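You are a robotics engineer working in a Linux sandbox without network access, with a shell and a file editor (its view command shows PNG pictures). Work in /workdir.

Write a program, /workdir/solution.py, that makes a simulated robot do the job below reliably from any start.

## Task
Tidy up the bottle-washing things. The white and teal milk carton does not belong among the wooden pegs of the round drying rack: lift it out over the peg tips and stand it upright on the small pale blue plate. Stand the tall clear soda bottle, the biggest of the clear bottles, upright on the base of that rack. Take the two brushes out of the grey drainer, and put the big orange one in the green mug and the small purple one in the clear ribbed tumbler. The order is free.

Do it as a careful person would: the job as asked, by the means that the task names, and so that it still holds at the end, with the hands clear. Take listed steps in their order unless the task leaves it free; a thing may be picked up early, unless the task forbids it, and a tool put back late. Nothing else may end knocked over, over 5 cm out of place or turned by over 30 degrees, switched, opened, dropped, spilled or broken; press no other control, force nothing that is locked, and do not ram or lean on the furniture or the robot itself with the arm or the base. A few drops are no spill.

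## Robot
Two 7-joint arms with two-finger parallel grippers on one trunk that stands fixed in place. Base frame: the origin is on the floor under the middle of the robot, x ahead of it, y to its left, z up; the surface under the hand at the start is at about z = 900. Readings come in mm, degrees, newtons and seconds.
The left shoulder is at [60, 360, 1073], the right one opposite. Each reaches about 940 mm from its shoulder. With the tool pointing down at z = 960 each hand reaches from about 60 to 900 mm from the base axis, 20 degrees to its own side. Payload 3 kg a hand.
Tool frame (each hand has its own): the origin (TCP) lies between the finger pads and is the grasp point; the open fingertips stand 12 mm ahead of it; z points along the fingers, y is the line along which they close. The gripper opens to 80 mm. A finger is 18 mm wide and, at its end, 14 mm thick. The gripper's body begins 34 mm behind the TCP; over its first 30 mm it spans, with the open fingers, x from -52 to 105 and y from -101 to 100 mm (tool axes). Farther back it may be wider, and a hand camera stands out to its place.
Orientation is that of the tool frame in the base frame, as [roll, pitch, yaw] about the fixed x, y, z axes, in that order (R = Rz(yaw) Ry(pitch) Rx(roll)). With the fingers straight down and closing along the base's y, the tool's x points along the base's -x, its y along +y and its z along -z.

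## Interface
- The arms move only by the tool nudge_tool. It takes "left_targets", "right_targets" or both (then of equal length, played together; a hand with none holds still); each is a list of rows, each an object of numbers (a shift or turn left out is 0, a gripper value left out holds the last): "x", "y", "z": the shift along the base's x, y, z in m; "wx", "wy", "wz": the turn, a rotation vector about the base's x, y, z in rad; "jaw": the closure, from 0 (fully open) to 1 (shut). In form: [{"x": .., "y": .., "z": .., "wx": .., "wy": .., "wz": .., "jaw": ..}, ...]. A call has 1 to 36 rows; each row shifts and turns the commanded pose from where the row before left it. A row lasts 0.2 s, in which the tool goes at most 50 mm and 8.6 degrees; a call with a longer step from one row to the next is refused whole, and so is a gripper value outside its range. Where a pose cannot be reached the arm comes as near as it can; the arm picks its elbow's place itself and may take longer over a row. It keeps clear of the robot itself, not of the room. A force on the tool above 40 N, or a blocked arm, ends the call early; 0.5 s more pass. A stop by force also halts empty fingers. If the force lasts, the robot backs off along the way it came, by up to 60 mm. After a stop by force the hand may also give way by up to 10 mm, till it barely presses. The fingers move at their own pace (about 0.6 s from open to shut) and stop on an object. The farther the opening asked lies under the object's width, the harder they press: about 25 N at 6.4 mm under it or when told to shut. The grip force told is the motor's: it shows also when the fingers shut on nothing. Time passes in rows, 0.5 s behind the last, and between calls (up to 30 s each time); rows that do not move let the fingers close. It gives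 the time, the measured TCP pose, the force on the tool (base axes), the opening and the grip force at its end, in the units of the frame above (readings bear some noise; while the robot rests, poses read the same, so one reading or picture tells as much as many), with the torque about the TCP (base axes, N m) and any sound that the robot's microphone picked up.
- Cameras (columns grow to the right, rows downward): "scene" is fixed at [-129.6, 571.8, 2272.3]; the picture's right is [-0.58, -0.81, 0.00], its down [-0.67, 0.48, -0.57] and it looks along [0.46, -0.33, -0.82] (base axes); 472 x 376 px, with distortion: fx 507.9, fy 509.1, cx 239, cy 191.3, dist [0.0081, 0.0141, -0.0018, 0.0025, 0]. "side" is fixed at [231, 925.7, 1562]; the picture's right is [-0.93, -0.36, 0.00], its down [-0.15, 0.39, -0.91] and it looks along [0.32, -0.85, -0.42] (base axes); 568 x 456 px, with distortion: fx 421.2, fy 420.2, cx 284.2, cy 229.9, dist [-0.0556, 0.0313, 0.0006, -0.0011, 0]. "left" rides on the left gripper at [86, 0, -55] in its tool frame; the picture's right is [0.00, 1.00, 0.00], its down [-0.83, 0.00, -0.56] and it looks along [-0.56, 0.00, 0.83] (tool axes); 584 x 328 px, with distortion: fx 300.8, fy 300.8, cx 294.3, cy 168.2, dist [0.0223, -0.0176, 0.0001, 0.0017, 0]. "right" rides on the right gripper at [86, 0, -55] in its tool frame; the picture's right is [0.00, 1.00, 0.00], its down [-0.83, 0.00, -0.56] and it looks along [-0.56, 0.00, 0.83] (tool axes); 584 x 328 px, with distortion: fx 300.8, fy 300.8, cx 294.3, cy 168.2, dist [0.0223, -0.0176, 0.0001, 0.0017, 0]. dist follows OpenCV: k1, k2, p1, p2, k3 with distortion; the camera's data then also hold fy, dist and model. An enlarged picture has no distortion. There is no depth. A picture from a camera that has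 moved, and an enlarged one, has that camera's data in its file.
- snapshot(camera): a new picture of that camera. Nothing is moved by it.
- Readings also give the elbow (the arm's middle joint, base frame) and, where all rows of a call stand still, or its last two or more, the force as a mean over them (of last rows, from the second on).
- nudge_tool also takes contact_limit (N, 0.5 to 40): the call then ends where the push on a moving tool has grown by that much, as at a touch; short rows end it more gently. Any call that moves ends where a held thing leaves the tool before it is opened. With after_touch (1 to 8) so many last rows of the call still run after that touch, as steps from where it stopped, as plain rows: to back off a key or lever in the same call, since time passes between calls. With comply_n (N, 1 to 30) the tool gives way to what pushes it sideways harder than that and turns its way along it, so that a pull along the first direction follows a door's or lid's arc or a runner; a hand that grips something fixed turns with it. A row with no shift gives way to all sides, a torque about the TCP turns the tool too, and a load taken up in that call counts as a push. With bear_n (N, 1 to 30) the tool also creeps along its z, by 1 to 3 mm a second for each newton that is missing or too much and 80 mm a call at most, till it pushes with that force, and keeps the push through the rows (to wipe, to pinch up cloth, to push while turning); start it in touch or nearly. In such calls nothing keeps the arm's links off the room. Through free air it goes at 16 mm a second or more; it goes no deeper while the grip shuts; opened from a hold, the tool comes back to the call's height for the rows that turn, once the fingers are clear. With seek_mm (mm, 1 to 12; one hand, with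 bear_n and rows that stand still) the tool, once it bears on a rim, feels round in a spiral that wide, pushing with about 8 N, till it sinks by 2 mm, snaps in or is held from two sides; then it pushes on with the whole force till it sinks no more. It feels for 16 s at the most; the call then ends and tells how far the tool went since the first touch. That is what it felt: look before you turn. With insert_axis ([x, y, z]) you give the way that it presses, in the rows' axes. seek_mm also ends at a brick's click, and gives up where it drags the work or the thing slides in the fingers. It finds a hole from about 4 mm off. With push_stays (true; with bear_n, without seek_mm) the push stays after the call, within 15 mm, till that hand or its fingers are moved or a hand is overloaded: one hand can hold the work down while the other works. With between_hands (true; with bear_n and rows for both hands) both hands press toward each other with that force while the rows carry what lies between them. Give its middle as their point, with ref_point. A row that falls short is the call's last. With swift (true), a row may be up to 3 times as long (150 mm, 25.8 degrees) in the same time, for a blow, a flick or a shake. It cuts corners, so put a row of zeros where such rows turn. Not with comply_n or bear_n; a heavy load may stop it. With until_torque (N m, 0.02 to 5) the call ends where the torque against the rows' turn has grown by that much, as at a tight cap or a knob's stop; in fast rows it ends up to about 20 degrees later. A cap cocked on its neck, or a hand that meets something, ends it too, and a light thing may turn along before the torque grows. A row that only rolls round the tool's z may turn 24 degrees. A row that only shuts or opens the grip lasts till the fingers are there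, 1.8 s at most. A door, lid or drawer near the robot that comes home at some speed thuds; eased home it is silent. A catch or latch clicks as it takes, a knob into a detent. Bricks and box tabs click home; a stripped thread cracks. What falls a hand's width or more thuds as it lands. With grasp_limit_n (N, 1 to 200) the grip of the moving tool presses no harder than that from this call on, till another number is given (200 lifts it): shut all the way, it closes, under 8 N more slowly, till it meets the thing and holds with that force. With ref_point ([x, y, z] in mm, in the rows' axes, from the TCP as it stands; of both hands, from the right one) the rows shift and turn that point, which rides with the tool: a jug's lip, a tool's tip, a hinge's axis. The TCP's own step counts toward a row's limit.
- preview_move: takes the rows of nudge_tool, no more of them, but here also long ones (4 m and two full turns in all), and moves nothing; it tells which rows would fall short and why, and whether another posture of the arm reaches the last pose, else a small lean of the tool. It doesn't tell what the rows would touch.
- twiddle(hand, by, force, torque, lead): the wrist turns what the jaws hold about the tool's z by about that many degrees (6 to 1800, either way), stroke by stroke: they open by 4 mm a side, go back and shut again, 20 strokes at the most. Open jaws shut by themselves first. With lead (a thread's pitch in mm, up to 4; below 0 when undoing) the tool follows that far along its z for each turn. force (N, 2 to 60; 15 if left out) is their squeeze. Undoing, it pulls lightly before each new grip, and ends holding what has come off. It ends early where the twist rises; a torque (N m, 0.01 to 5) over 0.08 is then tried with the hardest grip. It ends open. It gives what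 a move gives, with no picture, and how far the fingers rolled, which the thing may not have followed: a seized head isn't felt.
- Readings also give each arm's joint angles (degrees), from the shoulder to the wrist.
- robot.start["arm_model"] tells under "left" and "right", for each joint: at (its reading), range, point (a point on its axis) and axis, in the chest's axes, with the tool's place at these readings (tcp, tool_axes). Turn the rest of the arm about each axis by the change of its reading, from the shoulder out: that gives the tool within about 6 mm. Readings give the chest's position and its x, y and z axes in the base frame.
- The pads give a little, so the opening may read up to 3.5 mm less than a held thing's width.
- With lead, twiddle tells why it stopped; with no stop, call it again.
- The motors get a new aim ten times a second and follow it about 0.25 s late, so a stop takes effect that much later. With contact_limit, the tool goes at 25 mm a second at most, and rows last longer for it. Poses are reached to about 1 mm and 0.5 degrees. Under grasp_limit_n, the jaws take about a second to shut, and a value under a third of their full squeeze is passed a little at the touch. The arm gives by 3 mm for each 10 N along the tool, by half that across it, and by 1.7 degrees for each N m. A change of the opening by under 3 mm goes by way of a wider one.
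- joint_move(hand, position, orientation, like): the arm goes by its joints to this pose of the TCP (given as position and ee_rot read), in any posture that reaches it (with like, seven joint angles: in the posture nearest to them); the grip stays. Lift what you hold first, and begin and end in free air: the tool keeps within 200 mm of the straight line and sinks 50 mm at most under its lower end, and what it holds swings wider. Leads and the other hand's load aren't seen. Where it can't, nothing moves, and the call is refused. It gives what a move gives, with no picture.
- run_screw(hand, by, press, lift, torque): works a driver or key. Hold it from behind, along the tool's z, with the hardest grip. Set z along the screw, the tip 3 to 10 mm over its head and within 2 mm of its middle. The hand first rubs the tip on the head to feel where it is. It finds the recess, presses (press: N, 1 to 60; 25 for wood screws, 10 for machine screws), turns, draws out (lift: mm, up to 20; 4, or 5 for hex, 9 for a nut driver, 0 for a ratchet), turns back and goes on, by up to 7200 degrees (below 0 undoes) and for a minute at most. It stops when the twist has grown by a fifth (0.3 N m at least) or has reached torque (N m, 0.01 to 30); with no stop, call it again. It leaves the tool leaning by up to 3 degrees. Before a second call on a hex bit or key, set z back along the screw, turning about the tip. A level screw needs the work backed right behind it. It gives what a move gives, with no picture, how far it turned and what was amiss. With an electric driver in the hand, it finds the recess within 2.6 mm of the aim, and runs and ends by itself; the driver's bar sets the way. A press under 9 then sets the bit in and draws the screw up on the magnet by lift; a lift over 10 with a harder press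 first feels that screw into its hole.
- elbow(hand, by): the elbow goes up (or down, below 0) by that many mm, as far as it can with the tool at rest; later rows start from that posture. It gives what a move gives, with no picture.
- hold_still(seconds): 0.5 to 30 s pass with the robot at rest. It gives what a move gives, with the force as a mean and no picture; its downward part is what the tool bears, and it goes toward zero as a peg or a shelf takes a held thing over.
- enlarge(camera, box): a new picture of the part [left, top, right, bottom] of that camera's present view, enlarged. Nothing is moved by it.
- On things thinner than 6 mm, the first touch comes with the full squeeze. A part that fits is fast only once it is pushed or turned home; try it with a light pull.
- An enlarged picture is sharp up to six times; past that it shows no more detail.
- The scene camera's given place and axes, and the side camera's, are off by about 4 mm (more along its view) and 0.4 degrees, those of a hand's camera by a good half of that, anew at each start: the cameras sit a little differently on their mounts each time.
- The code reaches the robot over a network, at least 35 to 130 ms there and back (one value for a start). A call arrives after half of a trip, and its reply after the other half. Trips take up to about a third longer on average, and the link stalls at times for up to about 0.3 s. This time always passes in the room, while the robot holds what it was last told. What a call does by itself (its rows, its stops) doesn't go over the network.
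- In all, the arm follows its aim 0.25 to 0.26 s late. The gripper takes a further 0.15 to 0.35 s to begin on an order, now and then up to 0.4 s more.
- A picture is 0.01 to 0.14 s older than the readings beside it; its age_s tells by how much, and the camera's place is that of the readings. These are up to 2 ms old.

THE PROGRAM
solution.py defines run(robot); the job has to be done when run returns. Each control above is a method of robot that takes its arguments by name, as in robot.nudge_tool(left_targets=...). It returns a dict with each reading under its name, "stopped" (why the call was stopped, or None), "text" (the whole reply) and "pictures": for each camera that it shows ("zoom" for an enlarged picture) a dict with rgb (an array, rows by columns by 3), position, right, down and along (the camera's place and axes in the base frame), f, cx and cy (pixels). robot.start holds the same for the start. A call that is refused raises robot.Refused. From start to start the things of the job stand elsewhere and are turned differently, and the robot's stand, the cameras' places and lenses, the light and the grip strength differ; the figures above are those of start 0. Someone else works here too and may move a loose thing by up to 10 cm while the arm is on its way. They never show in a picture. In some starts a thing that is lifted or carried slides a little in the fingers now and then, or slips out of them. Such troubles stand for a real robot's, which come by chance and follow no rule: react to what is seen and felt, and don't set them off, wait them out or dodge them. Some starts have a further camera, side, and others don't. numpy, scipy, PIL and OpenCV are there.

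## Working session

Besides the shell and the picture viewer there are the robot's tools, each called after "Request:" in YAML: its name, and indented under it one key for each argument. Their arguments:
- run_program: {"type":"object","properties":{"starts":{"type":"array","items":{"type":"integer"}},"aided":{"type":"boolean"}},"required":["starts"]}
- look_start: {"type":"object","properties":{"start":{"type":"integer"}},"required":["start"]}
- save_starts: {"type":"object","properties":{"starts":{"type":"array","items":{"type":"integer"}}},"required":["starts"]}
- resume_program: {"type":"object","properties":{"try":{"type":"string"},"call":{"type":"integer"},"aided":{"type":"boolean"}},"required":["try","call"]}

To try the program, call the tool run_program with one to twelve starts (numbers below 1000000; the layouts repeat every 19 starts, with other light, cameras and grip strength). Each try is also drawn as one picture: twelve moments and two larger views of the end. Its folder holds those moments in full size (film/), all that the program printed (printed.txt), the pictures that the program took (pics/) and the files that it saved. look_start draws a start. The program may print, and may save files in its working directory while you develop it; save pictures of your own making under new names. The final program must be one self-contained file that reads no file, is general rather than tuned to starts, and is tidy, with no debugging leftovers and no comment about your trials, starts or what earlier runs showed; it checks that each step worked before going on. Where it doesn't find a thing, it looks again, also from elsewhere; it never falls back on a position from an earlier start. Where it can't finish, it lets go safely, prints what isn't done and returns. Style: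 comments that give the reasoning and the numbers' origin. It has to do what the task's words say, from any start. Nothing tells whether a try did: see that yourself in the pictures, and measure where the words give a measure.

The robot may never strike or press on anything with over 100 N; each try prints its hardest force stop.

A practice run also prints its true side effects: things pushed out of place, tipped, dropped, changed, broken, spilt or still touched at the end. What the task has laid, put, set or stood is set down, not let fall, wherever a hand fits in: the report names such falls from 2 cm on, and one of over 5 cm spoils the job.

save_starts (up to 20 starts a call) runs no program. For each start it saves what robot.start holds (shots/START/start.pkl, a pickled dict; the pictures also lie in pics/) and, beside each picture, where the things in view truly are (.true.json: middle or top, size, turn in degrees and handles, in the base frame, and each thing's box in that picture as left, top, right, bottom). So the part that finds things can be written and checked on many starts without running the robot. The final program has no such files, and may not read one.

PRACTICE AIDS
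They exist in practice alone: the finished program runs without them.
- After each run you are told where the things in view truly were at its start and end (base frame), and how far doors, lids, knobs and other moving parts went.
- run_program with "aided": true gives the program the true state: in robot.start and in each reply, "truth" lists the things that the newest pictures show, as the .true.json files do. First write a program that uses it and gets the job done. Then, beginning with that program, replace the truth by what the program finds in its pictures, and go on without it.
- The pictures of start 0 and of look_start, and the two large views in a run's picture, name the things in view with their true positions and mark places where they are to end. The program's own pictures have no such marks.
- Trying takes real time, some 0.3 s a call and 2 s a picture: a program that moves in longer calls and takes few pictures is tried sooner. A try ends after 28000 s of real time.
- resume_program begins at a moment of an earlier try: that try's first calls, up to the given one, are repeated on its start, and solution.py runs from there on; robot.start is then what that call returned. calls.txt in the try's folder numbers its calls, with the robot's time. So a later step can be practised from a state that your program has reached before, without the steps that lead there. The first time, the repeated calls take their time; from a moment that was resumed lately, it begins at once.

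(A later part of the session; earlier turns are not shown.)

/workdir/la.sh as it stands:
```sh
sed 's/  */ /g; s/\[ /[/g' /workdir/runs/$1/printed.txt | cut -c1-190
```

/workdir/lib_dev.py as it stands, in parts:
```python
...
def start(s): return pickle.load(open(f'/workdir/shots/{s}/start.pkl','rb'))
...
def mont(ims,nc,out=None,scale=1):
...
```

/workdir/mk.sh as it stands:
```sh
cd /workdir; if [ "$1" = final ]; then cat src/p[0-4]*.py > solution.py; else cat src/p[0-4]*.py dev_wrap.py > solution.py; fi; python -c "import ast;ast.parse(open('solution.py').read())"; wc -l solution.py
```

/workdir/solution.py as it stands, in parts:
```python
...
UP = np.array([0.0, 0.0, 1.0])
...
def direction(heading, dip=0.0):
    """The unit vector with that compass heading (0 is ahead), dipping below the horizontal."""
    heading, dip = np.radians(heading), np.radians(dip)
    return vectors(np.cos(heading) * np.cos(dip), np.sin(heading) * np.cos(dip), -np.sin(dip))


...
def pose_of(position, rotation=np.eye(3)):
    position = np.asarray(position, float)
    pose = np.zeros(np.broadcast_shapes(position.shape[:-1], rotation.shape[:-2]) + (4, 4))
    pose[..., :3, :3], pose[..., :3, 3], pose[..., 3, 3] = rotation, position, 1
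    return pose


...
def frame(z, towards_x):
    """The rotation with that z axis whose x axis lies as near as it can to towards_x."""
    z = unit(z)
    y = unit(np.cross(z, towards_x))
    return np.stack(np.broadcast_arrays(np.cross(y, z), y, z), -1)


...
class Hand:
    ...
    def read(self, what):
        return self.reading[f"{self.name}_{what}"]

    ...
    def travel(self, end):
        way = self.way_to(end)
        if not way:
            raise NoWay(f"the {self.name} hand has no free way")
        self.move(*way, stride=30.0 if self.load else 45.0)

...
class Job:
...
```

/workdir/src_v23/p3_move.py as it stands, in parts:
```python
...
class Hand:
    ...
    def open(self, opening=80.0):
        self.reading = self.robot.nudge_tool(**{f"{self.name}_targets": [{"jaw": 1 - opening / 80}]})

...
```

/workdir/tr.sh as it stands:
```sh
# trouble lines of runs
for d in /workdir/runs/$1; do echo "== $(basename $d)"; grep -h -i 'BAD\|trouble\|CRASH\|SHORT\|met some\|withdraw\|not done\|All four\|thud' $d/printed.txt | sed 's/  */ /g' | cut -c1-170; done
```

```bash
cd /workdir && cat dev_drop.py lib_dev.py; python - <<'E'
from lib_dev import mont
import numpy as np
from PIL import Image
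d='runs/023_start310/pics/'
mont([np.array(Image.open(d+n+'.png').convert('RGB'))[::-1,::-1] for n in '175_zoom 178_zoom 186_right 203_zoom 207_zoom 215_left 232_left 235_zoom 243_right 255_zoom 259_zoom 262_zoom'.split()],3,scale=0.85)
E
```

```text
# ---- rehearsal: the fingers are opened part of the way through the first carry
_carry=Hand.carry; DROPPED=set()
def _carry2(s,end):
    th=s.load
    if th.name not in DROP or th.name in DROPPED: return _carry(s,end)
    DROPPED.add(th.name); lo,hi=DROP[th.name]
    share=np.random.default_rng(int(abs(s.robot.start['left_position'][0])*10+s.robot.start['pictures']['left']['f']*100)+len(DROPPED)).uniform(lo,hi)
    if th.name=='soda bottle':
        foot,goal=place(th.pose),place(end@s.hold)
        s.travel(shifted(s.pose,unit((goal-foot)*FLAT)*max(flat_distance(foot,goal)-160,0)))
        way=(shifted(s.pose,(goal-foot)*UP),end)
    elif share<0:
        lo,hi=s.room.basin(); c=np.r_[lo+(hi-lo)*[0.4-0.5*share,0.25],place(th.pose)[2]]
        way=(shifted(s.pose,c-place(th.pose)),); share=1
    else: way=s.way_to(end)
    poses=s.path(way,30); n=max(int(len(poses)*share),1)
    rows=s.rows(poses[:min(n+3,36)]); k=f'{s.name}_targets'; rows[k][min(n,len(rows[k])-1)]['jaw']=0.0
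    print('DROP',th.name,'%.2f'%share)
    s.reading=s.robot.nudge_tool(**rows); s.open(0.0); s.check_load()
Hand.carry=_carry2
_ri2=Room.__init__
def _rinit2(s):
    _ri2(s); s.loads=[t for t in s.loads if t.name in ONLY]
Room.__init__=_rinit2
import pickle, json, glob
import numpy as np
def truth(s):
    th={}
    for f in glob.glob(f'/workdir/shots/{s}/pics/*.true.json'):
        for t in json.load(open(f))['things']: th[t['name']]=t
    return th
def start(s): return pickle.load(open(f'/workdir/shots/{s}/start.pkl','rb'))
import cv2
def mont(ims,nc,out=None,scale=1):
    h=max(i.shape[0] for i in ims); w=max(i.shape[1] for i in ims)
    nr=(len(ims)+nc-1)//nc
    M=np.zeros((nr*h,nc*w,3),np.uint8)
    for i,im in enumerate(ims):
        if im.ndim==2: im=np.dstack([im]*3)
        M[i//nc*h:i//nc*h+im.shape[0],i%nc*w:i%nc*w+im.shape[1]]=im
    if scale!=1: M=cv2.resize(M,None,fx=scale,fy=scale,interpolation=cv2.INTER_AREA if scale<1 else cv2.INTER_CUBIC)
    cv2.imwrite(out or '/workdir/v/m.png',M[...,::-1])
def ld(f): return pickle.load(open(f,'rb'))
def proj(p,X):
    d=np.asarray(X,float)-p['position']
    z=d@p['along']; a=d@p['right']/z; b=d@p['down']/z
    if 'dist' in p:
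        k1,k2,p1,p2,k3=p['dist']; r=a*a+b*b; g=1+k1*r+k2*r*r
        a,b=a*g+2*p1*a*b+p2*(r+2*a*a), b*g+p1*(r+2*b*b)+2*p2*a*b
    return np.stack([a*p['f']+p['cx'],b*p.get('fy',p['f'])+p['cy']],-1)
def ray(p,u,v):
    K=np.array([[p['f'],0,p['cx']],[0,p.get('fy',p['f']),p['cy']],[0,0,1]])
    a,b=cv2.undistortPoints(np.array([[[u,v]]],float),K,np.array(p.get('dist',np.zeros(5)),float))[0,0]
    d=p['along']+a*p['right']+b*p['down']; return d/np.linalg.norm(d)
def tri(*obs):
    A=np.zeros((3,3));b=np.zeros(3)
    for p,u,v in obs:
        d=ray(p,u,v);M=np.eye(3)-np.outer(d,d);A+=M;b+=M@p['position']
    X=np.linalg.solve(A,b)
    return X.round(1),[np.linalg.norm(np.cross(X-p['position'],ray(p,u,v))).round(1) for p,u,v in obs]
def onplane(p,u,v,ax,val):
    d=ray(p,u,v); return (p['position']+d*(val-p['position'][ax])/d[ax]).round(1)
```

View /workdir/v/m.png

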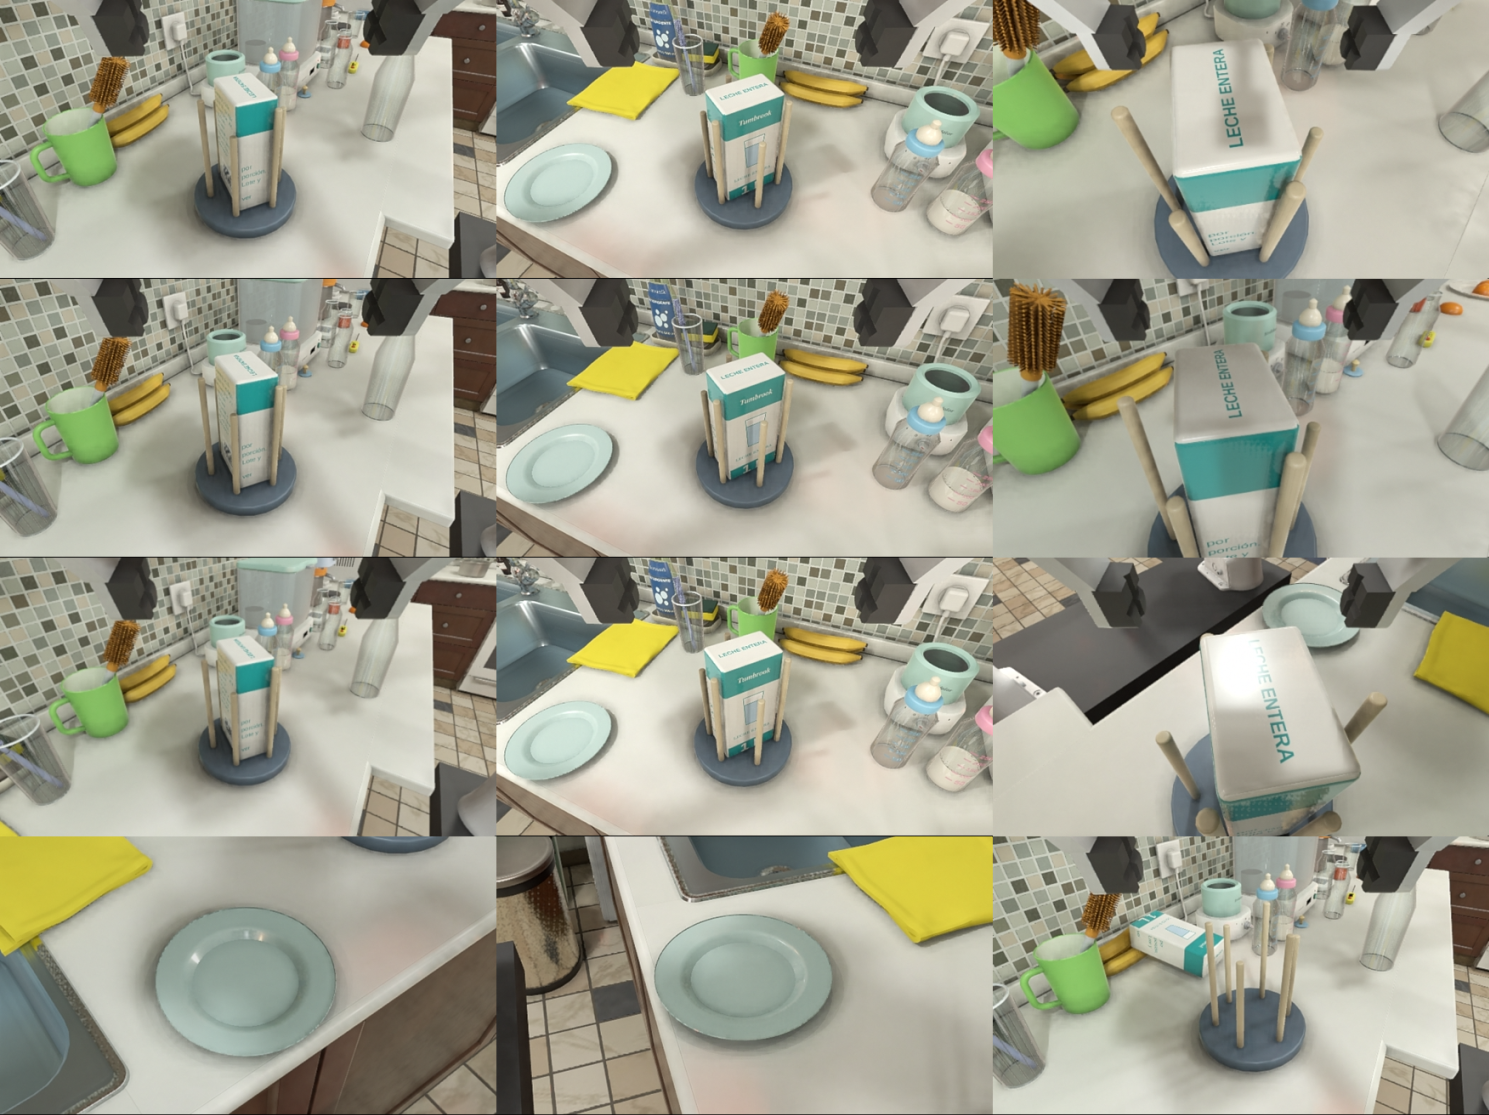

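```bash
cd /workdir && sh mk.sh
```

```text
1579 solution.py
```

Request:
run_program:
  starts: [302,304,309,310]
  aided: true

```text
start 302: the program ran to its end; ended at 462 s after 314 calls; force stops 0; side effects: none; picture: runs/024_start302/film.png
truly, at the start (base frame, mm): milk carton middle [500.0, -100.0, 1017.0], turned -37.0 degrees; dessert plate middle [411.0, 121.0, 909.0], turned -109.0 degrees; soda bottle middle [391.0, -300.0, 1012.0], turned 127.0 degrees; bottle drying rack middle [500.0, -100.0, 1000.0], turned -90.0 degrees; bottle brush middle [784.0, 425.0, 1020.0], turned -90.0 degrees; green plastic mug middle [792.0, 12.0, 959.0], turned 90.0 degrees; teat brush middle [764.0, 440.0, 990.0], turned -90.0 degrees; ribbed tumbler middle [684.0, 88.0, 968.0], turned -66.0 degrees; blue baby bottle teat middle [580.0, -345.0, 1061.0], turned -90.0 degrees; dish soap bottle pump middle [817.0, 278.0, 1164.0], slid to -0.0 (shut 0.0, open 14.0); pink baby bottle teat middle [575.0, -435.0, 1061.0], turned -90.0 degrees
truly, at the end (base frame, mm): milk carton middle [407.0, 119.0, 1000.0], turned -29.0 degrees; dessert plate middle [408.0, 118.0, 909.0], turned -106.0 degrees; soda bottle middle [498.0, -97.0, 1034.0], turned 147.0 degrees; bottle drying rack middle [500.0, -100.0, 1000.0], turned -91.0 degrees; bottle brush middle [776.0, -34.0, 1014.0], turned -112.0 degrees; green plastic mug middle [792.0, 13.0, 959.0], turned 90.0 degrees; teat brush middle [686.0, 100.0, 986.0], turned -74.0 degrees; ribbed tumbler middle [684.0, 88.0, 968.0], turned -66.0 degrees; pink baby bottle teat middle [575.0, -435.0, 1061.0], turned -90.0 degrees; blue baby bottle teat middle [580.0, -345.0, 1061.0], turned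 -90.0 degrees; steam steriliser lid middle [684.0, -620.0, 1152.0], turned to -0.0 degrees (shut 0.0, open 88.0)
truly, parts that move: dish soap bottle pump slides from 0 (shut) to 14 (open) mm: -0 at the start, -0 to -0 on the way, -0 at the end; steam steriliser lid turns from 0 (shut) to 88 (open) degrees: -0 at the start, -0 to -0 on the way, -0 at the end; kitchen tap spout turns from 0 (shut) to 75 (open) degrees: 0 at the start, 0 to 0 on the way, 0 at the end; kitchen tap lever turns from 0 (shut) to 28 (open) degrees: -0 at the start, -0 to -0 on the way, -0 at the end; bottle warmer dial turns from 0 (shut) to 110 (open) degrees: 0 at the start, 0 to 0 on the way, 0 at the end

start 304: the program ran to its end; ended at 463 s after 320 calls; force stops 0; side effects: none; picture: runs/024_start304/film.png
truly, at the start (base frame, mm): milk carton middle [500.0, -100.0, 1017.0], turned -37.0 degrees; dessert plate middle [361.0, 142.0, 909.0], turned 83.0 degrees; soda bottle middle [404.0, -438.0, 1012.0], turned 84.0 degrees; bottle drying rack middle [500.0, -100.0, 1000.0], turned -90.0 degrees; bottle brush middle [784.0, 425.0, 1020.0], turned -90.0 degrees; green plastic mug middle [792.0, 12.0, 959.0], turned 90.0 degrees; teat brush middle [764.0, 440.0, 990.0], turned -90.0 degrees; ribbed tumbler middle [840.0, 77.0, 968.0], turned -90.0 degrees
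truly, at the end (base frame, mm): milk carton middle [363.0, 143.0, 1000.0], turned 60.0 degrees; dessert plate middle [364.0, 143.0, 909.0], turned 93.0 degrees; soda bottle middle [500.0, -99.0, 1034.0], turned 133.0 degrees; bottle drying rack middle [500.0, -100.0, 1000.0], turned -90.0 degrees; bottle brush middle [764.0, -21.0, 1014.0], turned -95.0 degrees; green plastic mug middle [792.0, 12.0, 959.0], turned 90.0 degrees; teat brush middle [830.0, 86.0, 987.0], turned -37.0 degrees; ribbed tumbler middle [840.0, 77.0, 968.0], turned -90.0 degrees; pink baby bottle teat middle [575.0, -435.0, 1061.0], turned -90.0 degrees; blue baby bottle teat middle [580.0, -345.0, 1061.0], turned -90.0 degrees; steam steriliser lid middle [684.0, -620.0, 1152.0], turned to -0.0 degrees (shut 0.0, open 88.0)
truly, parts that move: steam steriliser lid turns from 0 (shut) to 88 (open) degrees: -0 at the start, -0 to -0 on the way, -0 at the end; dish soap bottle pump slides from 0 (shut) to 14 (open) mm: -0 at the start, -0 to -0 on the way, -0 at the end; bottle warmer dial turns from 0 (shut) to 110 (open) degrees: 0 at the start, 0 to 0 on the way, 0 at the end; kitchen tap spout turns from 0 (shut) to 75 (open) degrees: 0 at the start, 0 to 0 on the way, 0 at the end; kitchen tap lever turns from 0 (shut) to 28 (open) degrees: -0 at the start, -0 to -0 on the way, -0 at the end

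start 309: the program ran to its end; ended at 514 s after 323 calls; force stops 2, the hardest at 40 N; side effects: none; picture: runs/024_start309/film.png
truly, at the start (base frame, mm): milk carton middle [500.0, -200.0, 1017.0], turned -37.0 degrees; dessert plate middle [413.0, 119.0, 909.0], turned -111.0 degrees; soda bottle middle [424.0, -562.0, 1012.0], turned -42.0 degrees; bottle drying rack middle [500.0, -200.0, 1000.0], turned -90.0 degrees; bottle brush middle [784.0, 325.0, 1020.0], turned -90.0 degrees; green plastic mug middle [792.0, -87.0, 959.0], turned 90.0 degrees; teat brush middle [764.0, 340.0, 990.0], turned -90.0 degrees; ribbed tumbler middle [696.0, 43.0, 968.0], turned 29.0 degrees; dish soap bottle pump middle [817.0, 178.0, 1164.0], slid to -0.0 (shut 0.0, open 14.0)
truly, at the end (base frame, mm): milk carton middle [412.0, 122.0, 1000.0], turned 48.0 degrees; dessert plate middle [412.0, 122.0, 909.0], turned -102.0 degrees; soda bottle middle [497.0, -199.0, 1034.0], turned 8.0 degrees; bottle drying rack middle [500.0, -200.0, 1000.0], turned -90.0 degrees; bottle brush middle [765.0, -124.0, 1014.0], turned -104.0 degrees; green plastic mug middle [792.0, -87.0, 959.0], turned 90.0 degrees; teat brush middle [700.0, 54.0, 987.0], turned -40.0 degrees; ribbed tumbler middle [696.0, 43.0, 968.0], turned 29.0 degrees; blue baby bottle teat middle [580.0, -445.0, 1061.0], turned -90.0 degrees; pink baby bottle teat middle [575.0, -535.0, 1061.0], turned -90.0 degrees
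truly, parts that move: dish soap bottle pump slides from 0 (shut) to 14 (open) mm: -0 at the start, -0 to -0 on the way, -0 at the end; bottle warmer dial turns from 0 (shut) to 110 (open) degrees: 0 at the start, 0 to 0 on the way, 0 at the end; kitchen tap spout turns from 0 (shut) to 75 (open) degrees: 0 at the start, 0 to 0 on the way, 0 at the end; kitchen tap lever turns from 0 (shut) to 28 (open) degrees: -0 at the start, -0 to -0 on the way, -0 at the end; steam steriliser lid turns from 0 (shut) to 88 (open) degrees: -0 at the start, -0 to -0 on the way, -0 at the end

start 310: the program ran to its end; ended at 565 s after 397 calls; force stops 0; side effects: none; picture: runs/024_start310/film.png
truly, at the start (base frame, mm): milk carton middle [550.0, -150.0, 1017.0], turned -37.0 degrees; dessert plate middle [420.0, 156.0, 909.0], turned 74.0 degrees; soda bottle middle [385.0, -477.0, 1012.0], turned -127.0 degrees; bottle drying rack middle [550.0, -150.0, 1000.0], turned -90.0 degrees; bottle brush middle [834.0, 375.0, 1020.0], turned -90.0 degrees; green plastic mug middle [842.0, -37.0, 959.0], turned 90.0 degrees; teat brush middle [814.0, 390.0, 990.0], turned -90.0 degrees; ribbed tumbler middle [776.0, 90.0, 968.0], turned -47.0 degrees; blue baby bottle teat middle [630.0, -395.0, 1061.0], turned -90.0 degrees
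truly, at the end (base frame, mm): milk carton middle [418.0, 158.0, 1002.0], turned -125.0 degrees; dessert plate middle [421.0, 160.0, 909.0], turned 77.0 degrees; soda bottle middle [549.0, -150.0, 1034.0], turned -97.0 degrees; bottle drying rack middle [550.0, -152.0, 1000.0], turned -91.0 degrees; bottle brush middle [813.0, -72.0, 1014.0], turned -105.0 degrees; green plastic mug middle [841.0, -38.0, 959.0], turned 90.0 degrees; teat brush middle [779.0, 100.0, 986.0], turned -75.0 degrees; ribbed tumbler middle [776.0, 90.0, 968.0], turned -47.0 degrees; pink baby bottle teat middle [625.0, -485.0, 1061.0], turned -90.0 degrees; blue baby bottle teat middle [630.0, -395.0, 1061.0], turned -90.0 degrees
truly, parts that move: dish soap bottle pump slides from 0 (shut) to 14 (open) mm: -0 at the start, -0 to -0 on the way, -0 at the end; bottle warmer dial turns from 0 (shut) to 110 (open) degrees: 0 at the start, 0 to 0 on the way, 0 at the end; kitchen tap spout turns from 0 (shut) to 75 (open) degrees: 0 at the start, 0 to 0 on the way, 0 at the end; kitchen tap lever turns from 0 (shut) to 28 (open) degrees: -0 at the start, -0 to -0 on the way, -0 at the end; steam steriliser lid turns from 0 (shut) to 88 (open) degrees: -0 at the start, -0 to -0 on the way, -0 at the end; steam steriliser start button slides from 0 (shut) to 3 (open) mm: -0 at the start, -0 to -0 on the way, -0 at the end
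```

```bash
cd /workdir && sh tr.sh '024*'; sh la.sh 024_start310 | awk '/look .* milk carton/{f=1} f' | head -75 | cut -c1-150
```

```text
== 024_start302
 look 26 milk carton 0.57 err [17 0 0] tilt 0/0 0.8s BAD
All four things are in their places.
== 024_start304
 57 SHORT right hand would fall short: row 6, 7 (row 6: the arm would meet the other arm; short by 6.0 mm and 1.0 degrees; no clear posture reaches the last pose from her
 58 SHORT right hand would fall short: row 7 (row 7: the arm would meet the other arm; short by 29.0 mm and 6.0 degrees; no clear posture reaches the last pose from here;
 59 SHORT right hand would fall short: row 6, 7 (row 6: the arm would meet the other arm; short by 5.0 mm and 1.0 degrees; no clear posture reaches the last pose from her
 60 SHORT right hand would fall short: row 7 (row 7: the arm would meet the other arm; short by 30.0 mm and 5.0 degrees; no clear posture reaches the last pose from here;
 look 14 orange brush 0.54 err [ -2 -11 11] tilt 32/32 1.7s BAD
 look 35 tumbler 0.30 err [ 2 -3 0] tilt 0/0 0.3s BAD
All four things are in their places.
== 024_start309
While withdrawing: the right arm was stopped: stopped in row 13 (left hand): the arm was blocked (hand on something outside); the commanded pose is now the measured one.
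All four things are in their places.
== 024_start310
Trouble with the milk carton: the fingers met something on the way to the milk carton.
Trouble with the milk carton: the fingers met something on the way to the milk carton.
 look 29 plate 0.48 err [ -8 -16 0] tilt 0/0 0.2s BAD
Trouble with the soda bottle: the soda bottle is not between the fingers.
 look 46 soda bottle 0.40 err [ -7 -11 0] tilt 0/0 0.3s BAD
All four things are in their places.
 look 22 milk carton 0.59 err [-10 -3 0] tilt 0/0 0.9s 
 151 n l t239 [349 428 1370] p89 h0 F [0 0 0] w 80.1 q [11 -38 -13 107 -8 110 -1] 
 153 n r t242 [353 -431 1373] p89 h0 F [0 0 0] w 80.2 q [6 -37 -10 107 -7 109 -4] 
 155 n r t245 [534 -145 1155] p89 h-46 F [0 0 0] w 80.2 q [4 -7 19 114 2 72 68] 
 confirm milk carton 0.52 err [-10 -3 0] tilt 0/0 -> err [-8 -1 0] tilt 0/0
 157 n r t248 [535 -145 1155] p89 h-46 F [0 0 0] w 73.9 q [4 -7 19 114 2 72 68] 
 158 n r t249 [537 -145 1146] p89 h-46 F [0 0 0] w 73.9 q [4 -7 19 115 2 71 68] 
 159 n r t251 [536 -146 1124] p89 h-46 F [-1 0 1] w 73.9 q [4 -6 19 117 2 68 68] ght hand): the force on the tool changed by as muc 
Trouble with the milk carton: the fingers met something on the way to the milk carton.
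 160 n r t252 [536 -147 1204] p89 h-46 F [0 0 -1] w 73.9 q [4 -7 18 107 2 80 68] 
 162 n r t256 [346 -427 1372] p89 h0 F [0 0 0] w 73.9 q [5 -38 -9 108 -6 110 -4] 
 163 n r t257 [346 -427 1372] p90 h0 F [0 0 1] w 80.0 q [5 -38 -9 108 -6 110 -4] 
 165 n l t259 [233 285 1308] p88 h-35 F [0 0 0] w 80.1 q [23 -60 0 129 0 109 -12] 
 168 n r t263 [333 -132 1261] p79 h72 F [1 0 0] w 80.0 q [32 -41 2 130 8 82 -38] 
 look 23 plate 0.73 err [-10 -3 0] tilt 0/0 0.3s 
 171 n l t266 [414 67 1251] p69 h-60 F [-1 0 0] w 80.1 q [33 -29 2 127 10 63 -27] 
 174 n r t270 [348 -235 1293] p79 h24 F [-1 0 0] w 80.0 q [16 -48 3 130 4 87 -4] 
 look 24 milk carton 0.59 err [-9 -3 0] tilt 0/0 0.9s 
 177 n l t274 [352 429 1370] p89 h0 F [1 0 0] w 80.1 q [8 -38 -11 108 -7 109 -3] 
 179 n r t276 [350 -429 1372] p89 h0 F [1 0 0] w 80.0 q [4 -37 -9 107 -6 109 -4] 
 181 n l t281 [523 -137 1162] p75 h-46 F [0 0 0] w 80.1 q [30 13 18 92 -5 59 3] 
 confirm milk carton 0.62 err [-9 -3 0] tilt 0/0 -> err [-8 -5 0] tilt 0/0
 183 n l t282 [523 -137 1162] p75 h-46 F [0 0 0] w 73.8 q [30 13 18 92 -5 59 3] 
 184 n l t283 [527 -137 1151] p74 h-47 F [-1 0 -1] w 73.8 q [30 13 18 94 -5 57 2] 
 185 n l t285 [532 -142 1115] p74 h-47 F [1 1 -1] w 74.1 q [30 16 18 95 -6 53 3] eft hand): the force on the tool changed by as muc 
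Trouble with the milk carton: the fingers met something on the way to the milk carton.
 186 n l t287 [517 -127 1194] p74 h-47 F [0 0 0] w 74.3 q [29 10 18 92 -4 62 2] 
 188 n l t292 [348 426 1373] p89 h0 F [0 0 0] w 74.3 q [6 -38 -10 107 -6 110 -4] 
 189 n l t293 [348 426 1373] p89 h0 F [1 -1 0] w 79.7 q [6 -38 -10 107 -6 110 -3] 
 191 n l t295 [224 290 1307] p89 h-36 F [0 0 0] w 79.7 q [20 -61 0 130 0 110 -15] 
 194 n r t299 [319 -128 1261] p79 h72 F [0 0 0] w 80.0 q [32 -43 3 131 9 82 -37] 
 look 25 plate 0.74 err [-2 -9 0] tilt 0/0 0.2s 
 197 n l t302 [416 62 1251] p69 h-59 F [0 0 0] w 79.7 q [29 -28 5 126 12 63 -28] 
 200 n r t305 [350 -238 1294] p79 h23 F [0 0 1] w 80.0 q [14 -48 4 129 4 87 -5] 
 look 26 milk carton 0.59 err [-10 -3 0] tilt 0/0 0.9s 
 203 n l t310 [351 430 1373] p89 h0 F [0 0 0] w 79.7 q [3 -37 -9 107 -6 109 -5] 
 205 n r t312 [350 -428 1371] p89 h0 F [0 0 0] w 80.0 q [3 -37 -8 107 -5 109 -5] 
 207 n r t317 [534 -148 1156] p89 h133 F [0 -1 0] w 80.0 q [37 -7 -12 114 -1 73 -108] 
 confirm milk carton 0.36 err [-10 -3 0] tilt 0/0 -> err [-1 -2 0] tilt 0/0
 209 n r t318 [534 -148 1156] p89 h133 F [2 0 0] w 73.9 q [37 -7 -12 114 -1 73 -108] 
 210 n r t319 [545 -146 1145] p89 h133 F [0 -1 -1] w 73.9 q [37 -5 -12 113 -1 71 -108] 
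 211 n r t323 [544 -148 1085] p89 h133 F [0 0 -1] w 73.9 q [36 -4 -12 121 0 62 -109] 
 212 n r t324 [544 -147 1086] p89 h133 F [1 1 0] w 63.6 q [36 -3 -12 120 0 63 -109] 
 true milk carton [549 -151 1218] -37 0
 213 n r t328 [544 -147 1287] p89 h133 F [0 0 -10] w 63.6 q [35 -4 -11 91 0 92 -109] 
 true milk carton [514 22 1217] -38 3
 215 n r t332 [511 22 1286] p89 h133 F [1 -1 -11] w 63.0 q [42 8 -2 76 0 95 -93] 
 true milk carton [513 19 1035] -39 3
 217 n r t337 [510 20 1105] p89 h133 F [1 0 -11] w 62.4 q [41 5 0 106 0 67 -93] 
 true milk carton [421 151 1036] -122 3
 219 n r t344 [421 152 1106] p89 h50 F [0 0 -10] w 62.4 q [57 12 -3 97 0 70 3] 
 221 n l t347 [312 329 1243] p79 h-60 F [1 1 0] w 79.7 q [24 -60 -13 141 -4 90 -43] 
 225 n l t350 [122 146 1328] p79 h0 F [0 0 0] w 79.7 q [6 -71 23 123 20 113 27] 
 229 n l t354 [351 431 1373] p89 h0 F [0 0 0] w 79.7 q [5 -37 -9 107 -6 109 -4] 
 hold 27 milk carton 0.45 before err [-4 -2 1] tilt 0/3 after err [-1 -4 -5] tilt 3/3 foot shift [-4 -5 6]
 look 28 plate 0.58 err [-7 -2 0] tilt 0/0 0.2s 
 true milk carton [416 153 1041] -123 1
 231 n r t357 [419 157 1111] p87 h50 F [0 0 -10] w 62.8 q [57 14 -3 92 1 75 4] 
 true milk carton [417 155 1005] -123 1
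 232 n r t359 [419 159 1074] p87 h50 F [0 0 -8] w 62.8 q [57 16 -2 96 1 70 4] ght hand): the force on the tool changed by as muc 
 233 n r t364 [419 158 1074] p87 h50 F [0 0 -10] w 62.2 q [57 16 -2 96 1 70 4] 
 234 n r t365 [419 158 1072] p87 h50 F [0 0 -9] w 62.2 q [57 16 -2 96 1 70 4] ght hand): the force on the tool changed by as muc 
 235 n r t368 [420 158 1072] p87 h50 F [0 0 -9] w 61.6 q [57 16 -2 96 1 70 4] 
 236 n r t369 [420 158 1072] p87 h50 F [0 0 -8] w 61.6 q [57 16 -2 96 1 70 4] ght hand): the force on the tool changed by as muc 
 237 n r t370 [419 158 1073] p87 h50 F [0 -1 0] w 73.5 q [57 16 -2 96 1 70 4] 
 238 n r t372 [423 160 1153] p87 h50 F [0 0 0] w 73.5 q [56 15 -1 85 1 82 4] 
 240 n r t377 [347 -430 1371] p89 h0 F [0 0 0] w 73.5 q [33 -43 -22 107 -16 113 9] 
 241 j r t378 [350 -430 1372] p89 h0 F [0 0 0] w 73.5 q [4 -38 -9 107 -6 109 -4] 
 242 n r t379 [350 -430 1372] p89 h0 F [-1 0 0] w 79.6 q [4 -38 -9 107 -6 109 -4] 
 244 n l t383 [-30 647 1265] p59 h-48 F [-1 0 0] w 79.7 q [-3 -83 -44 110 -22 131 -81] 
 247 n r t386 [269 -105 1260] p79 h59 F [0 0 0] w 79.6 q [30 -48 11 134 12 83 -21] 
 look 29 plate 0.48 err [-8 -16 0] tilt 0/0 0.2s BAD
 250 n l t390 [247 270 1273] p78 h-36 F [0 0 0] w 79.7 q [-19 -72 14 138 22 104 -43] 
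 253 n r t392 [311 -32 1273] p79 h60 F [1 0 1] w 79.6 q [28 -33 16 122 12 79 -18] 
 look 30 milk carton 0.69 err [-4 -9 -2] tilt 0/2 0.7s 
```

```bash
cd /workdir && sh la.sh 024_start309 | grep -n '\] [a-zA-Z(]' | grep ' q ' | grep -v 'q \[[-0-9 ]*\] *$' | cut -c1-190; grep -n -i 'force\|stop' runs/024_start309/calls.txt | head
```

```text
48: 64 n l t119 [740 -137 1092] p27 h-66 F [0 1 0] w 17.6 q [8 44 32 84 -34 -3 -19] eft hand): the force on the tool changed by as muc 
53: 69 j l t132 [396 384 1338] p40 h-151 F [0 0 0] w 64.2 q [-100 19 127 91 -35 146 -54] the arm was blocked; the commanded pose is now th 
68: 97 j l t167 [435 356 1332] p61 h-8 F [-1 0 -4] w 80.1 q [-94 24 119 85 -17 134 10] the arm was blocked; the commanded pose is now th 
69: 99 n r t171 [362 -387 1363] p85 h6 F [-1 -2 0] w 79.9 q [25 -42 -16 111 -10 105 4] eft hand): the arm was blocked (hand on something 
89: 122 n l t215 [702 64 1063] p51 h-16 F [0 0 1] w 4.9 q [-43 53 81 107 -80 40 59] eft hand): the force on the tool changed by as muc 
94: 127 j l t226 [425 353 1336] p45 h57 F [0 0 1] w 52.5 q [-88 19 121 89 -37 142 17] the arm was blocked; the commanded pose is now th 
109: 155 j l t261 [486 393 1384] p53 h16 F [0 0 0] w 79.4 q [-92 12 117 78 -43 131 -25] the force on the tool passed its limit at 40 N (t 
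128: 182 j l t310 [370 265 1369] p44 h-117 F [-3 1 0] w 79.4 q [-63 47 118 82 3 142 1] the arm was blocked; the commanded pose is now th 
134: 185 n r t315 [407 115 1078] p74 h48 F [0 0 -10] w 60.4 q [33 0 20 122 0 42 5] ght hand): the force on the tool changed by as muc 
136: 187 n r t321 [407 115 1078] p74 h49 F [1 -1 -9] w 60.4 q [33 0 20 122 0 42 5] ght hand): the force on the tool changed by as muc 
138: 189 n r t326 [408 115 1077] p74 h49 F [1 0 -9] w 60.4 q [33 0 20 122 0 42 5] ght hand): the force on the tool changed by as muc 
141: 193 j l t334 [435 424 1323] p38 h59 F [0 0 -1] w 79.4 q [-90 28 124 97 -54 143 12] the arm was blocked; the commanded pose is now th 
158: 224 j l t372 [408 454 1350] p51 h70 F [0 0 -1] w 79.4 q [-88 33 117 81 -34 150 38] the force on the tool passed its limit at 40 N (t 
185: 255 n r t432 [495 -199 1134] p74 h20 F [0 0 0] w 39.5 q [24 -25 -4 139 -2 49 2] ght hand): the force on the tool changed by as muc 
```

```bash
cd /workdir && sh la.sh 024_start309 | sed -n '30,72p' | cut -c1-130; echo; cat > jm.py <<'E'
import glob,re,numpy as np
rows=[]
for f in sorted(glob.glob('runs/02[0-4]*/printed.txt')):
    last={}
    for l in open(f):
        m=re.match(r'\s+(\d+) ([nj]) ([lr]) .* q \[([-\d\s]+)\](.*)',l)
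        if not m: continue
        q=np.array(m[4].split(),int)
        if m[2]=='j' and m[3] in last: rows.append((np.abs(last[m[3]]-q).max(),f[5:17],m[1],m[3],last[m[3]],q,m[5].strip()[:20]))
        last[m[3]]=q
print(len(rows))
for r in sorted(rows,key=lambda r:-r[0])[:22]: print(*r)
E
python jm.py; cat fk.py | head -40
```

```text
 47 n l t86 [782 276 1080] p44 h-44 F [0 1 0] w 64.4 q [14 17 -5 111 28 6 -77] 
 true bottle brush [788 327 1021] -86 40
 true teat brush [776 354 987] -83 41
 true cutlery drainer [773 373 966] -103 2
 48 n l t87 [782 276 1081] p45 h-44 F [0 0 0] w 17.6 q [14 17 -5 111 27 6 -76] 
 true bottle brush [787 327 1149] -86 40
 true teat brush [769 359 987] -79 40
 49 n l t90 [781 276 1208] p45 h-44 F [0 0 0] w 17.6 q [18 9 -12 103 14 22 -64] 
 true bottle brush [762 -114 1150] -88 23
 51 n l t99 [739 -134 1222] p26 h-50 F [0 0 0] w 17.6 q [23 31 13 79 -43 8 11] 
 53 n r t103 [407 -519 1391] p59 h47 F [0 0 -1] w 79.9 q [31 -46 -38 106 -3 92 -51] 
 57 n r t106 [440 -262 1391] p69 h23 F [0 0 0] w 79.9 q [23 -35 -6 110 -1 83 -6] 
 61 n r t109 [351 -429 1370] p89 h0 F [0 0 0] w 79.9 q [13 -39 -13 107 -9 110 0] 
 hold 11 orange brush 0.39 before err [6 -3 1] tilt 24/23 after err [-1 1 0] tilt 24/23 foot shift [9 -2 -14]
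 look 12 mug 0.78 err [-2 1 0] tilt 0/0 0.3s 
 true bottle brush [768 -123 1153] -104 24
 63 n l t113 [741 -139 1225] p27 h-66 F [1 0 1] w 17.6 q [2 39 44 77 -30 11 -23] 
 true bottle brush [767 -121 1021] -104 24
 64 n l t119 [740 -137 1092] p27 h-66 F [0 1 0] w 17.6 q [8 44 32 84 -34 -3 -19] eft hand): the force on the tool changed by as mu
 true bottle brush [765 -124 1014] -104 32
 65 n l t121 [739 -137 1092] p27 h-66 F [0 0 0] w 64.2 q [8 44 32 84 -34 -3 -19] 
 66 n l t123 [692 -86 1130] p27 h-66 F [0 0 1] w 64.2 q [-3 31 39 102 -34 -7 -17] 
 68 n l t128 [351 430 1374] p89 h0 F [-1 1 0] w 64.2 q [-127 49 151 105 -24 118 20] 
 69 j l t132 [396 384 1338] p40 h-151 F [0 0 0] w 64.2 q [-100 19 127 91 -35 146 -54] the arm was blocked; the commanded pose is n
 70 n l t133 [396 384 1338] p40 h-151 F [0 0 0] w 80.1 q [-100 19 127 91 -35 146 -54] 
 72 n l t137 [469 36 1257] p69 h-24 F [0 1 0] w 80.1 q [-95 24 143 116 -24 65 31] 
 75 n r t140 [434 -501 1256] p59 h47 F [1 0 0] w 79.9 q [31 -53 -42 129 -9 73 -50] 
 look 13 mug 0.71 err [-4 -2 0] tilt 0/0 0.4s 
 78 n l t143 [501 31 1281] p59 h-35 F [0 0 0] w 80.1 q [-92 26 138 117 -27 53 19] 
 81 n r t146 [501 -307 1279] p59 h36 F [0 0 0] w 79.9 q [34 -39 -24 131 -3 57 -23] 
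 look 14 orange brush 0.64 err [-3 0 2] tilt 32/32 1.8s 
 84 n l t151 [485 39 1241] p78 h0 F [1 0 0] w 80.1 q [-96 14 140 107 -17 76 48] 
 87 n r t154 [460 -220 1269] p68 h47 F [1 0 1] w 79.9 q [39 -37 -17 128 -2 67 -24] 
 look 15 tumbler 0.71 err [-2 -1 0] tilt 0/0 0.4s 
 90 n l t157 [508 299 1270] p69 h0 F [-1 0 0] w 80.1 q [-112 44 140 123 -38 76 36] 
 93 n r t160 [497 6 1274] p59 h47 F [0 0 -1] w 79.9 q [47 -15 -7 116 2 48 -9] 
 look 16 purple brush 0.80 err [-8 -3 4] tilt 39/40 1.1s 
 96 n l t164 [352 431 1370] p89 h0 F [0 0 0] w 80.1 q [-120 52 149 105 -27 120 25] 
 97 j l t167 [435 356 1332] p61 h-8 F [-1 0 -4] w 80.1 q [-94 24 119 85 -17 134 10] the arm was blocked; the commanded pose is now
 99 n r t171 [362 -387 1363] p85 h6 F [-1 -2 0] w 79.9 q [25 -42 -16 111 -10 105 4] eft hand): the arm was blocked (hand on someth
While withdrawing: the right arm was stopped: stopped in row 13 (left hand): the arm was blocked (hand on something outside); the 
 101 n l t176 [716 311 1108] p62 h-47 F [0 0 -1] w 80.1 q [-69 57 97 109 -78 66 -20] 
 confirm purple brush 0.74 err [-8 -3 4] tilt 39/40 -> err [-8 -1 4] tilt 39/40

41
161 024_start309 251 l [-86  68 152 100 -41 137  49] [  4 -37  -9 107  -6 109  -5] 
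160 021_start201 69 l [-130   48  151  105  -23  117   18] [  4 -38  -9 107  -6 109  -4] 
108 021_start209 237 r [112 -77 -22  98 -46 149  65] [  4 -38  -9 107  -6 109  -5] 
74 024_start309 69 l [-127   49  151  105  -24  118   20] [-100   19  127   91  -35  146  -54] the arm was blocked;
62 024_start309 182 l [-68  75 157  97 -45 149  63] [-63  47 118  82   3 142   1] the arm was blocked;
55 024_start309 155 l [-113   56  149  104  -30  123   30] [-92  12 117  78 -43 131 -25] the force on the too
50 021_start203 211 l [-46 -39  16 106  11 111 -29] [  4 -38  -9 107  -6 109  -5] 
46 022_start207 110 r [-42 -39  14 107   9 110 -26] [  4 -38  -9 107  -6 109  -4] 
41 021_start208 69 l [-37 -38  12 107   8 110 -24] [  4 -37  -9 107  -6 110  -5] 
40 020_start16/ 289 l [-36 -38  11 107   7 110 -24] [  4 -38  -9 107  -6 110  -4] 
40 024_start309 127 l [-105   59  149  103  -33  127   35] [-88  19 121  89 -37 142  17] the arm was blocked;
36 021_start204 211 l [-32 -37   9 106   5 110 -22] [  4 -38  -9 107  -6 109  -5] 
36 021_start205 309 l [-32 -37   9 107   6 110 -22] [  4 -37  -9 107  -6 110  -5] 
36 022_start6/p 104 l [-32 -38   9 108   6 109 -22] [  4 -38  -9 107  -6 109  -5] 
36 024_start310 269 l [-32 -38   9 107   6 110 -22] [  4 -38  -9 107  -6 109  -5] 
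35 020_start14/ 144 l [-31 -37   9 107   6 109 -22] [  4 -38  -9 107  -6 109  -5] 
35 022_start204 104 l [-31 -38   9 107   6 110 -21] [  4 -38  -9 107  -6 109  -5] 
33 020_start12/ 312 r [ 37 -44 -23 106 -18 114  11] [  4 -38  -9 107  -6 109  -4] 
33 021_start205 212 l [-29 -37   8 108   5 109 -20] [  4 -38  -9 107  -6 109  -4] 
32 021_start209 210 l [-28 -37   7 107   4 109 -20] [  4 -37  -9 107  -6 109  -5] 
32 024_start309 224 l [-99  62 149 102 -36 130  40] [-88  33 117  81 -34 150  38] the force on the too
31 021_start208 214 l [-27 -37   7 107   5 109 -19] [  4 -38  -9 107  -6 109  -4] 
import sys; sys.path.insert(0,'/tmp')
from sol import *
from lib_dev import *
def fk(st,name,q):
    m=st['arm_model'][name]; T=np.eye(4); pts=[]
    for i in range(7):
        p=np.array(m['point'][i],float); R=turn(unit(m['axis'][i]),q[i]-m['at'][i])
        pts.append(transform(T,p[None])[0]); T=T@pose_of(p-R@p,R)
    pts.append(transform(T,np.array([m['tcp']],float))[0])
    return np.array(pts)+st['chest position'],T
if __name__=='__main__':
  np.set_printoptions(suppress=True,precision=0,linewidth=150)
  print(start(9)['arm_model']['right'])
  for s,q,ql in [(9,[30,15,-26,82,34,66,-62],[20,46,4,54,7,15,12]),(9,[39,18,-39,80,39,69,-65],[14,47,14,55,-6,14,20]),(9,[50,26,-57,77,50,75,-69],[13,47,17,54,-9,15,22]),(17,[53,-7,-46,105,25,74,-83],[20,25,11,83,-19,20,-13])]:
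    st=start(s); print(s); print(np.c_[fk(st,'right',q)[0],fk(st,'left',ql)[0]])
```

```bash
cd /workdir && cat src/p[0-4]*.py > solution.py && cat >> solution.py <<'E'

def run(robot):
    def show(t,x): print(t, x['time'], np.int32(x['left_position']), np.int32(x['left_joint angles']), np.int32(x['left_elbow']), x.get('stopped'))
    print(robot.start.keys())
    if 'arm_model' not in robot.start:
        robot.start['arm_model']={'left':{'point':[[60,360,0]]},'right':{'point':[[60,-360,0]]}}
    job=Job(robot); h=job.hands[0]; job.room.wall=904; job.room.sink=250
    show('start',h.reading)
    h.reading=robot.elbow(hand='left',by=200); show('elbow',h.reading); print(h.reading['text'][:300])
    out=direction(-60*h.side)
    p=pose_of(h.shoulder+550*out+220*UP, frame(-UP,-out))
    h.travel(p); show('travel',h.reading)
    h.reading=robot.elbow(hand='left',by=200); show('elbow',h.reading); print(h.reading['text'][:300])
    h.reading=robot.joint_move(hand='left',position=h.read('position'),orientation=h.read('ee_rot'),like=[60,0,0,85,0,93,0]); show('jm',h.reading); print(h.reading['text'][:300])
    h.travel(h.home); show('home',h.reading)
    h.reading=robot.elbow(hand='left',by=200); show('elbow',h.reading); print(h.reading['text'][:300])
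E
```

```text
(no output)
```

Request:
resume_program:
  try: "024_start309"
  call: 68

```text
start 309: the program ran to its end; ended at 145 s after 8 calls; force stops 0; side effects: none; picture: runs/025_start309/film.png
truly, at the start (base frame, mm): milk carton middle [500.0, -200.0, 1017.0], turned -37.0 degrees; dessert plate middle [413.0, 119.0, 909.0], turned -111.0 degrees; soda bottle middle [424.0, -562.0, 1012.0], turned -42.0 degrees; bottle drying rack middle [500.0, -200.0, 1000.0], turned -90.0 degrees; bottle brush middle [784.0, 325.0, 1020.0], turned -90.0 degrees; green plastic mug middle [792.0, -87.0, 959.0], turned 90.0 degrees; teat brush middle [764.0, 340.0, 990.0], turned -90.0 degrees; ribbed tumbler middle [696.0, 43.0, 968.0], turned 29.0 degrees; dish soap bottle pump middle [817.0, 178.0, 1164.0], slid to -0.0 (shut 0.0, open 14.0)
truly, at the end (base frame, mm): milk carton middle [500.0, -200.0, 1017.0], turned -37.0 degrees; dessert plate middle [413.0, 119.0, 909.0], turned -111.0 degrees; soda bottle middle [424.0, -562.0, 1012.0], turned -42.0 degrees; bottle drying rack middle [500.0, -200.0, 1000.0], turned -90.0 degrees; bottle brush middle [765.0, -124.0, 1014.0], turned -104.0 degrees; green plastic mug middle [792.0, -87.0, 959.0], turned 90.0 degrees; teat brush middle [769.0, 359.0, 987.0], turned -79.0 degrees; ribbed tumbler middle [696.0, 43.0, 968.0], turned 29.0 degrees; blue baby bottle teat middle [580.0, -445.0, 1061.0], turned -90.0 degrees; pink baby bottle teat middle [575.0, -535.0, 1061.0], turned -90.0 degrees
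truly, parts that move: dish soap bottle pump slides from 0 (shut) to 14 (open) mm: -0 at the start, -0 to -0 on the way, -0 at the end; bottle warmer dial turns from 0 (shut) to 110 (open) degrees: 0 at the start, 0 to 0 on the way, 0 at the end; kitchen tap spout turns from 0 (shut) to 75 (open) degrees: 0 at the start, 0 to 0 on the way, 0 at the end; kitchen tap lever turns from 0 (shut) to 28 (open) degrees: -0 at the start, -0 to -0 on the way, -0 at the end
dict_keys(['stopped', 'text', 'time', 'left_position', 'left_ee_rot', 'left_ft_force', 'left_mean force', 'left_torque', 'left_gripper_width', 'left_gripper_force', 'left_joint angles', 'left_elbow', 'right_position', 'right_ee_rot', 'right_ft_force', 'right_mean force', 'right_torque', 'right_gripper_width', 'right_gripper_force', 'right_joint angles', 'right_elbow', "left joints allow a turn about the tool's z of", 'chest position', 'chest axes', 'pictures', 'arm_model'])
start 127.8 [ 351  431 1374] [-127   49  151  105  -24  118   20] [ -25  535 1331] None
elbow 129.2 [ 351  431 1374] [-150   41  158  106  -15  112    7] [ -58  461 1360] None
time: 129.2
left_position: [351.1, 431.1, 1374.4]
left_ee_rot: [-179.9, -0.2, -179.9]
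left_ft_force: [-0.1, -0.1, -1.1]
left_torque: [0.0, -0.02, 0.01]
left_gripper_width: 64.1
left_gripper_force: 0.2
left_joint angles: [-150.9, 41.8, 158.8, 106.3, -15.0, 112.9, 7.2]
left_elbow: [-58.3, 461.5, 1360.
travel 133.4 [ 334 -115 1290] [-74   0 134  85   0  93   0] [ 100  287 1389] None
elbow 134.3 [ 334 -115 1290] [-74   0 134  85   0  93   0] [ 100  287 1389] None
time: 134.3
left_position: [334.8, -115.7, 1290.3]
left_ee_rot: [179.8, 0.0, 120.1]
left_ft_force: [1.0, 0.9, 1.1]
left_torque: [-0.01, 0.02, -0.01]
left_gripper_width: 64.1
left_gripper_force: 0.0
left_joint angles: [-74.2, -0.3, 134.0, 85.9, 0.1, 93.9, 0.0]
left_elbow: [100.9, 287.7, 1389.2]
left 
jm 138.9 [ 334 -115 1290] [-74   0 133  85   0  93   0] [ 100  287 1389] None
time: 138.9
left_position: [334.8, -115.6, 1290.4]
left_ee_rot: [179.8, 0.1, 120.1]
left_ft_force: [0.5, -0.1, -0.1]
left_torque: [0.02, 0.01, 0.01]
left_gripper_width: 64.1
left_gripper_force: 0.0
left_joint angles: [-74.0, -0.3, 133.8, 85.8, 0.1, 93.9, 0.0]
left_elbow: [100.9, 287.7, 1389.2]
right
home 143.3 [ 349  430 1371] [-108   58  149  104  -32  125   33] [  25  596 1299] None
elbow 145.3 [ 348  429 1371] [-160   40  163  107  -11  111    2] [ -67  430 1365] None
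time: 145.3
left_position: [348.8, 429.5, 1371.6]
left_ee_rot: [-179.8, -0.2, 179.9]
left_ft_force: [-0.3, 0.5, -0.5]
left_torque: [0.05, 0.0, 0.02]
left_gripper_width: 64.1
left_gripper_force: 0.0
left_joint angles: [-160.6, 40.3, 163.2, 107.5, -11.3, 111.3, 2.2]
left_elbow: [-67.9, 430.0, 1365.6]
```

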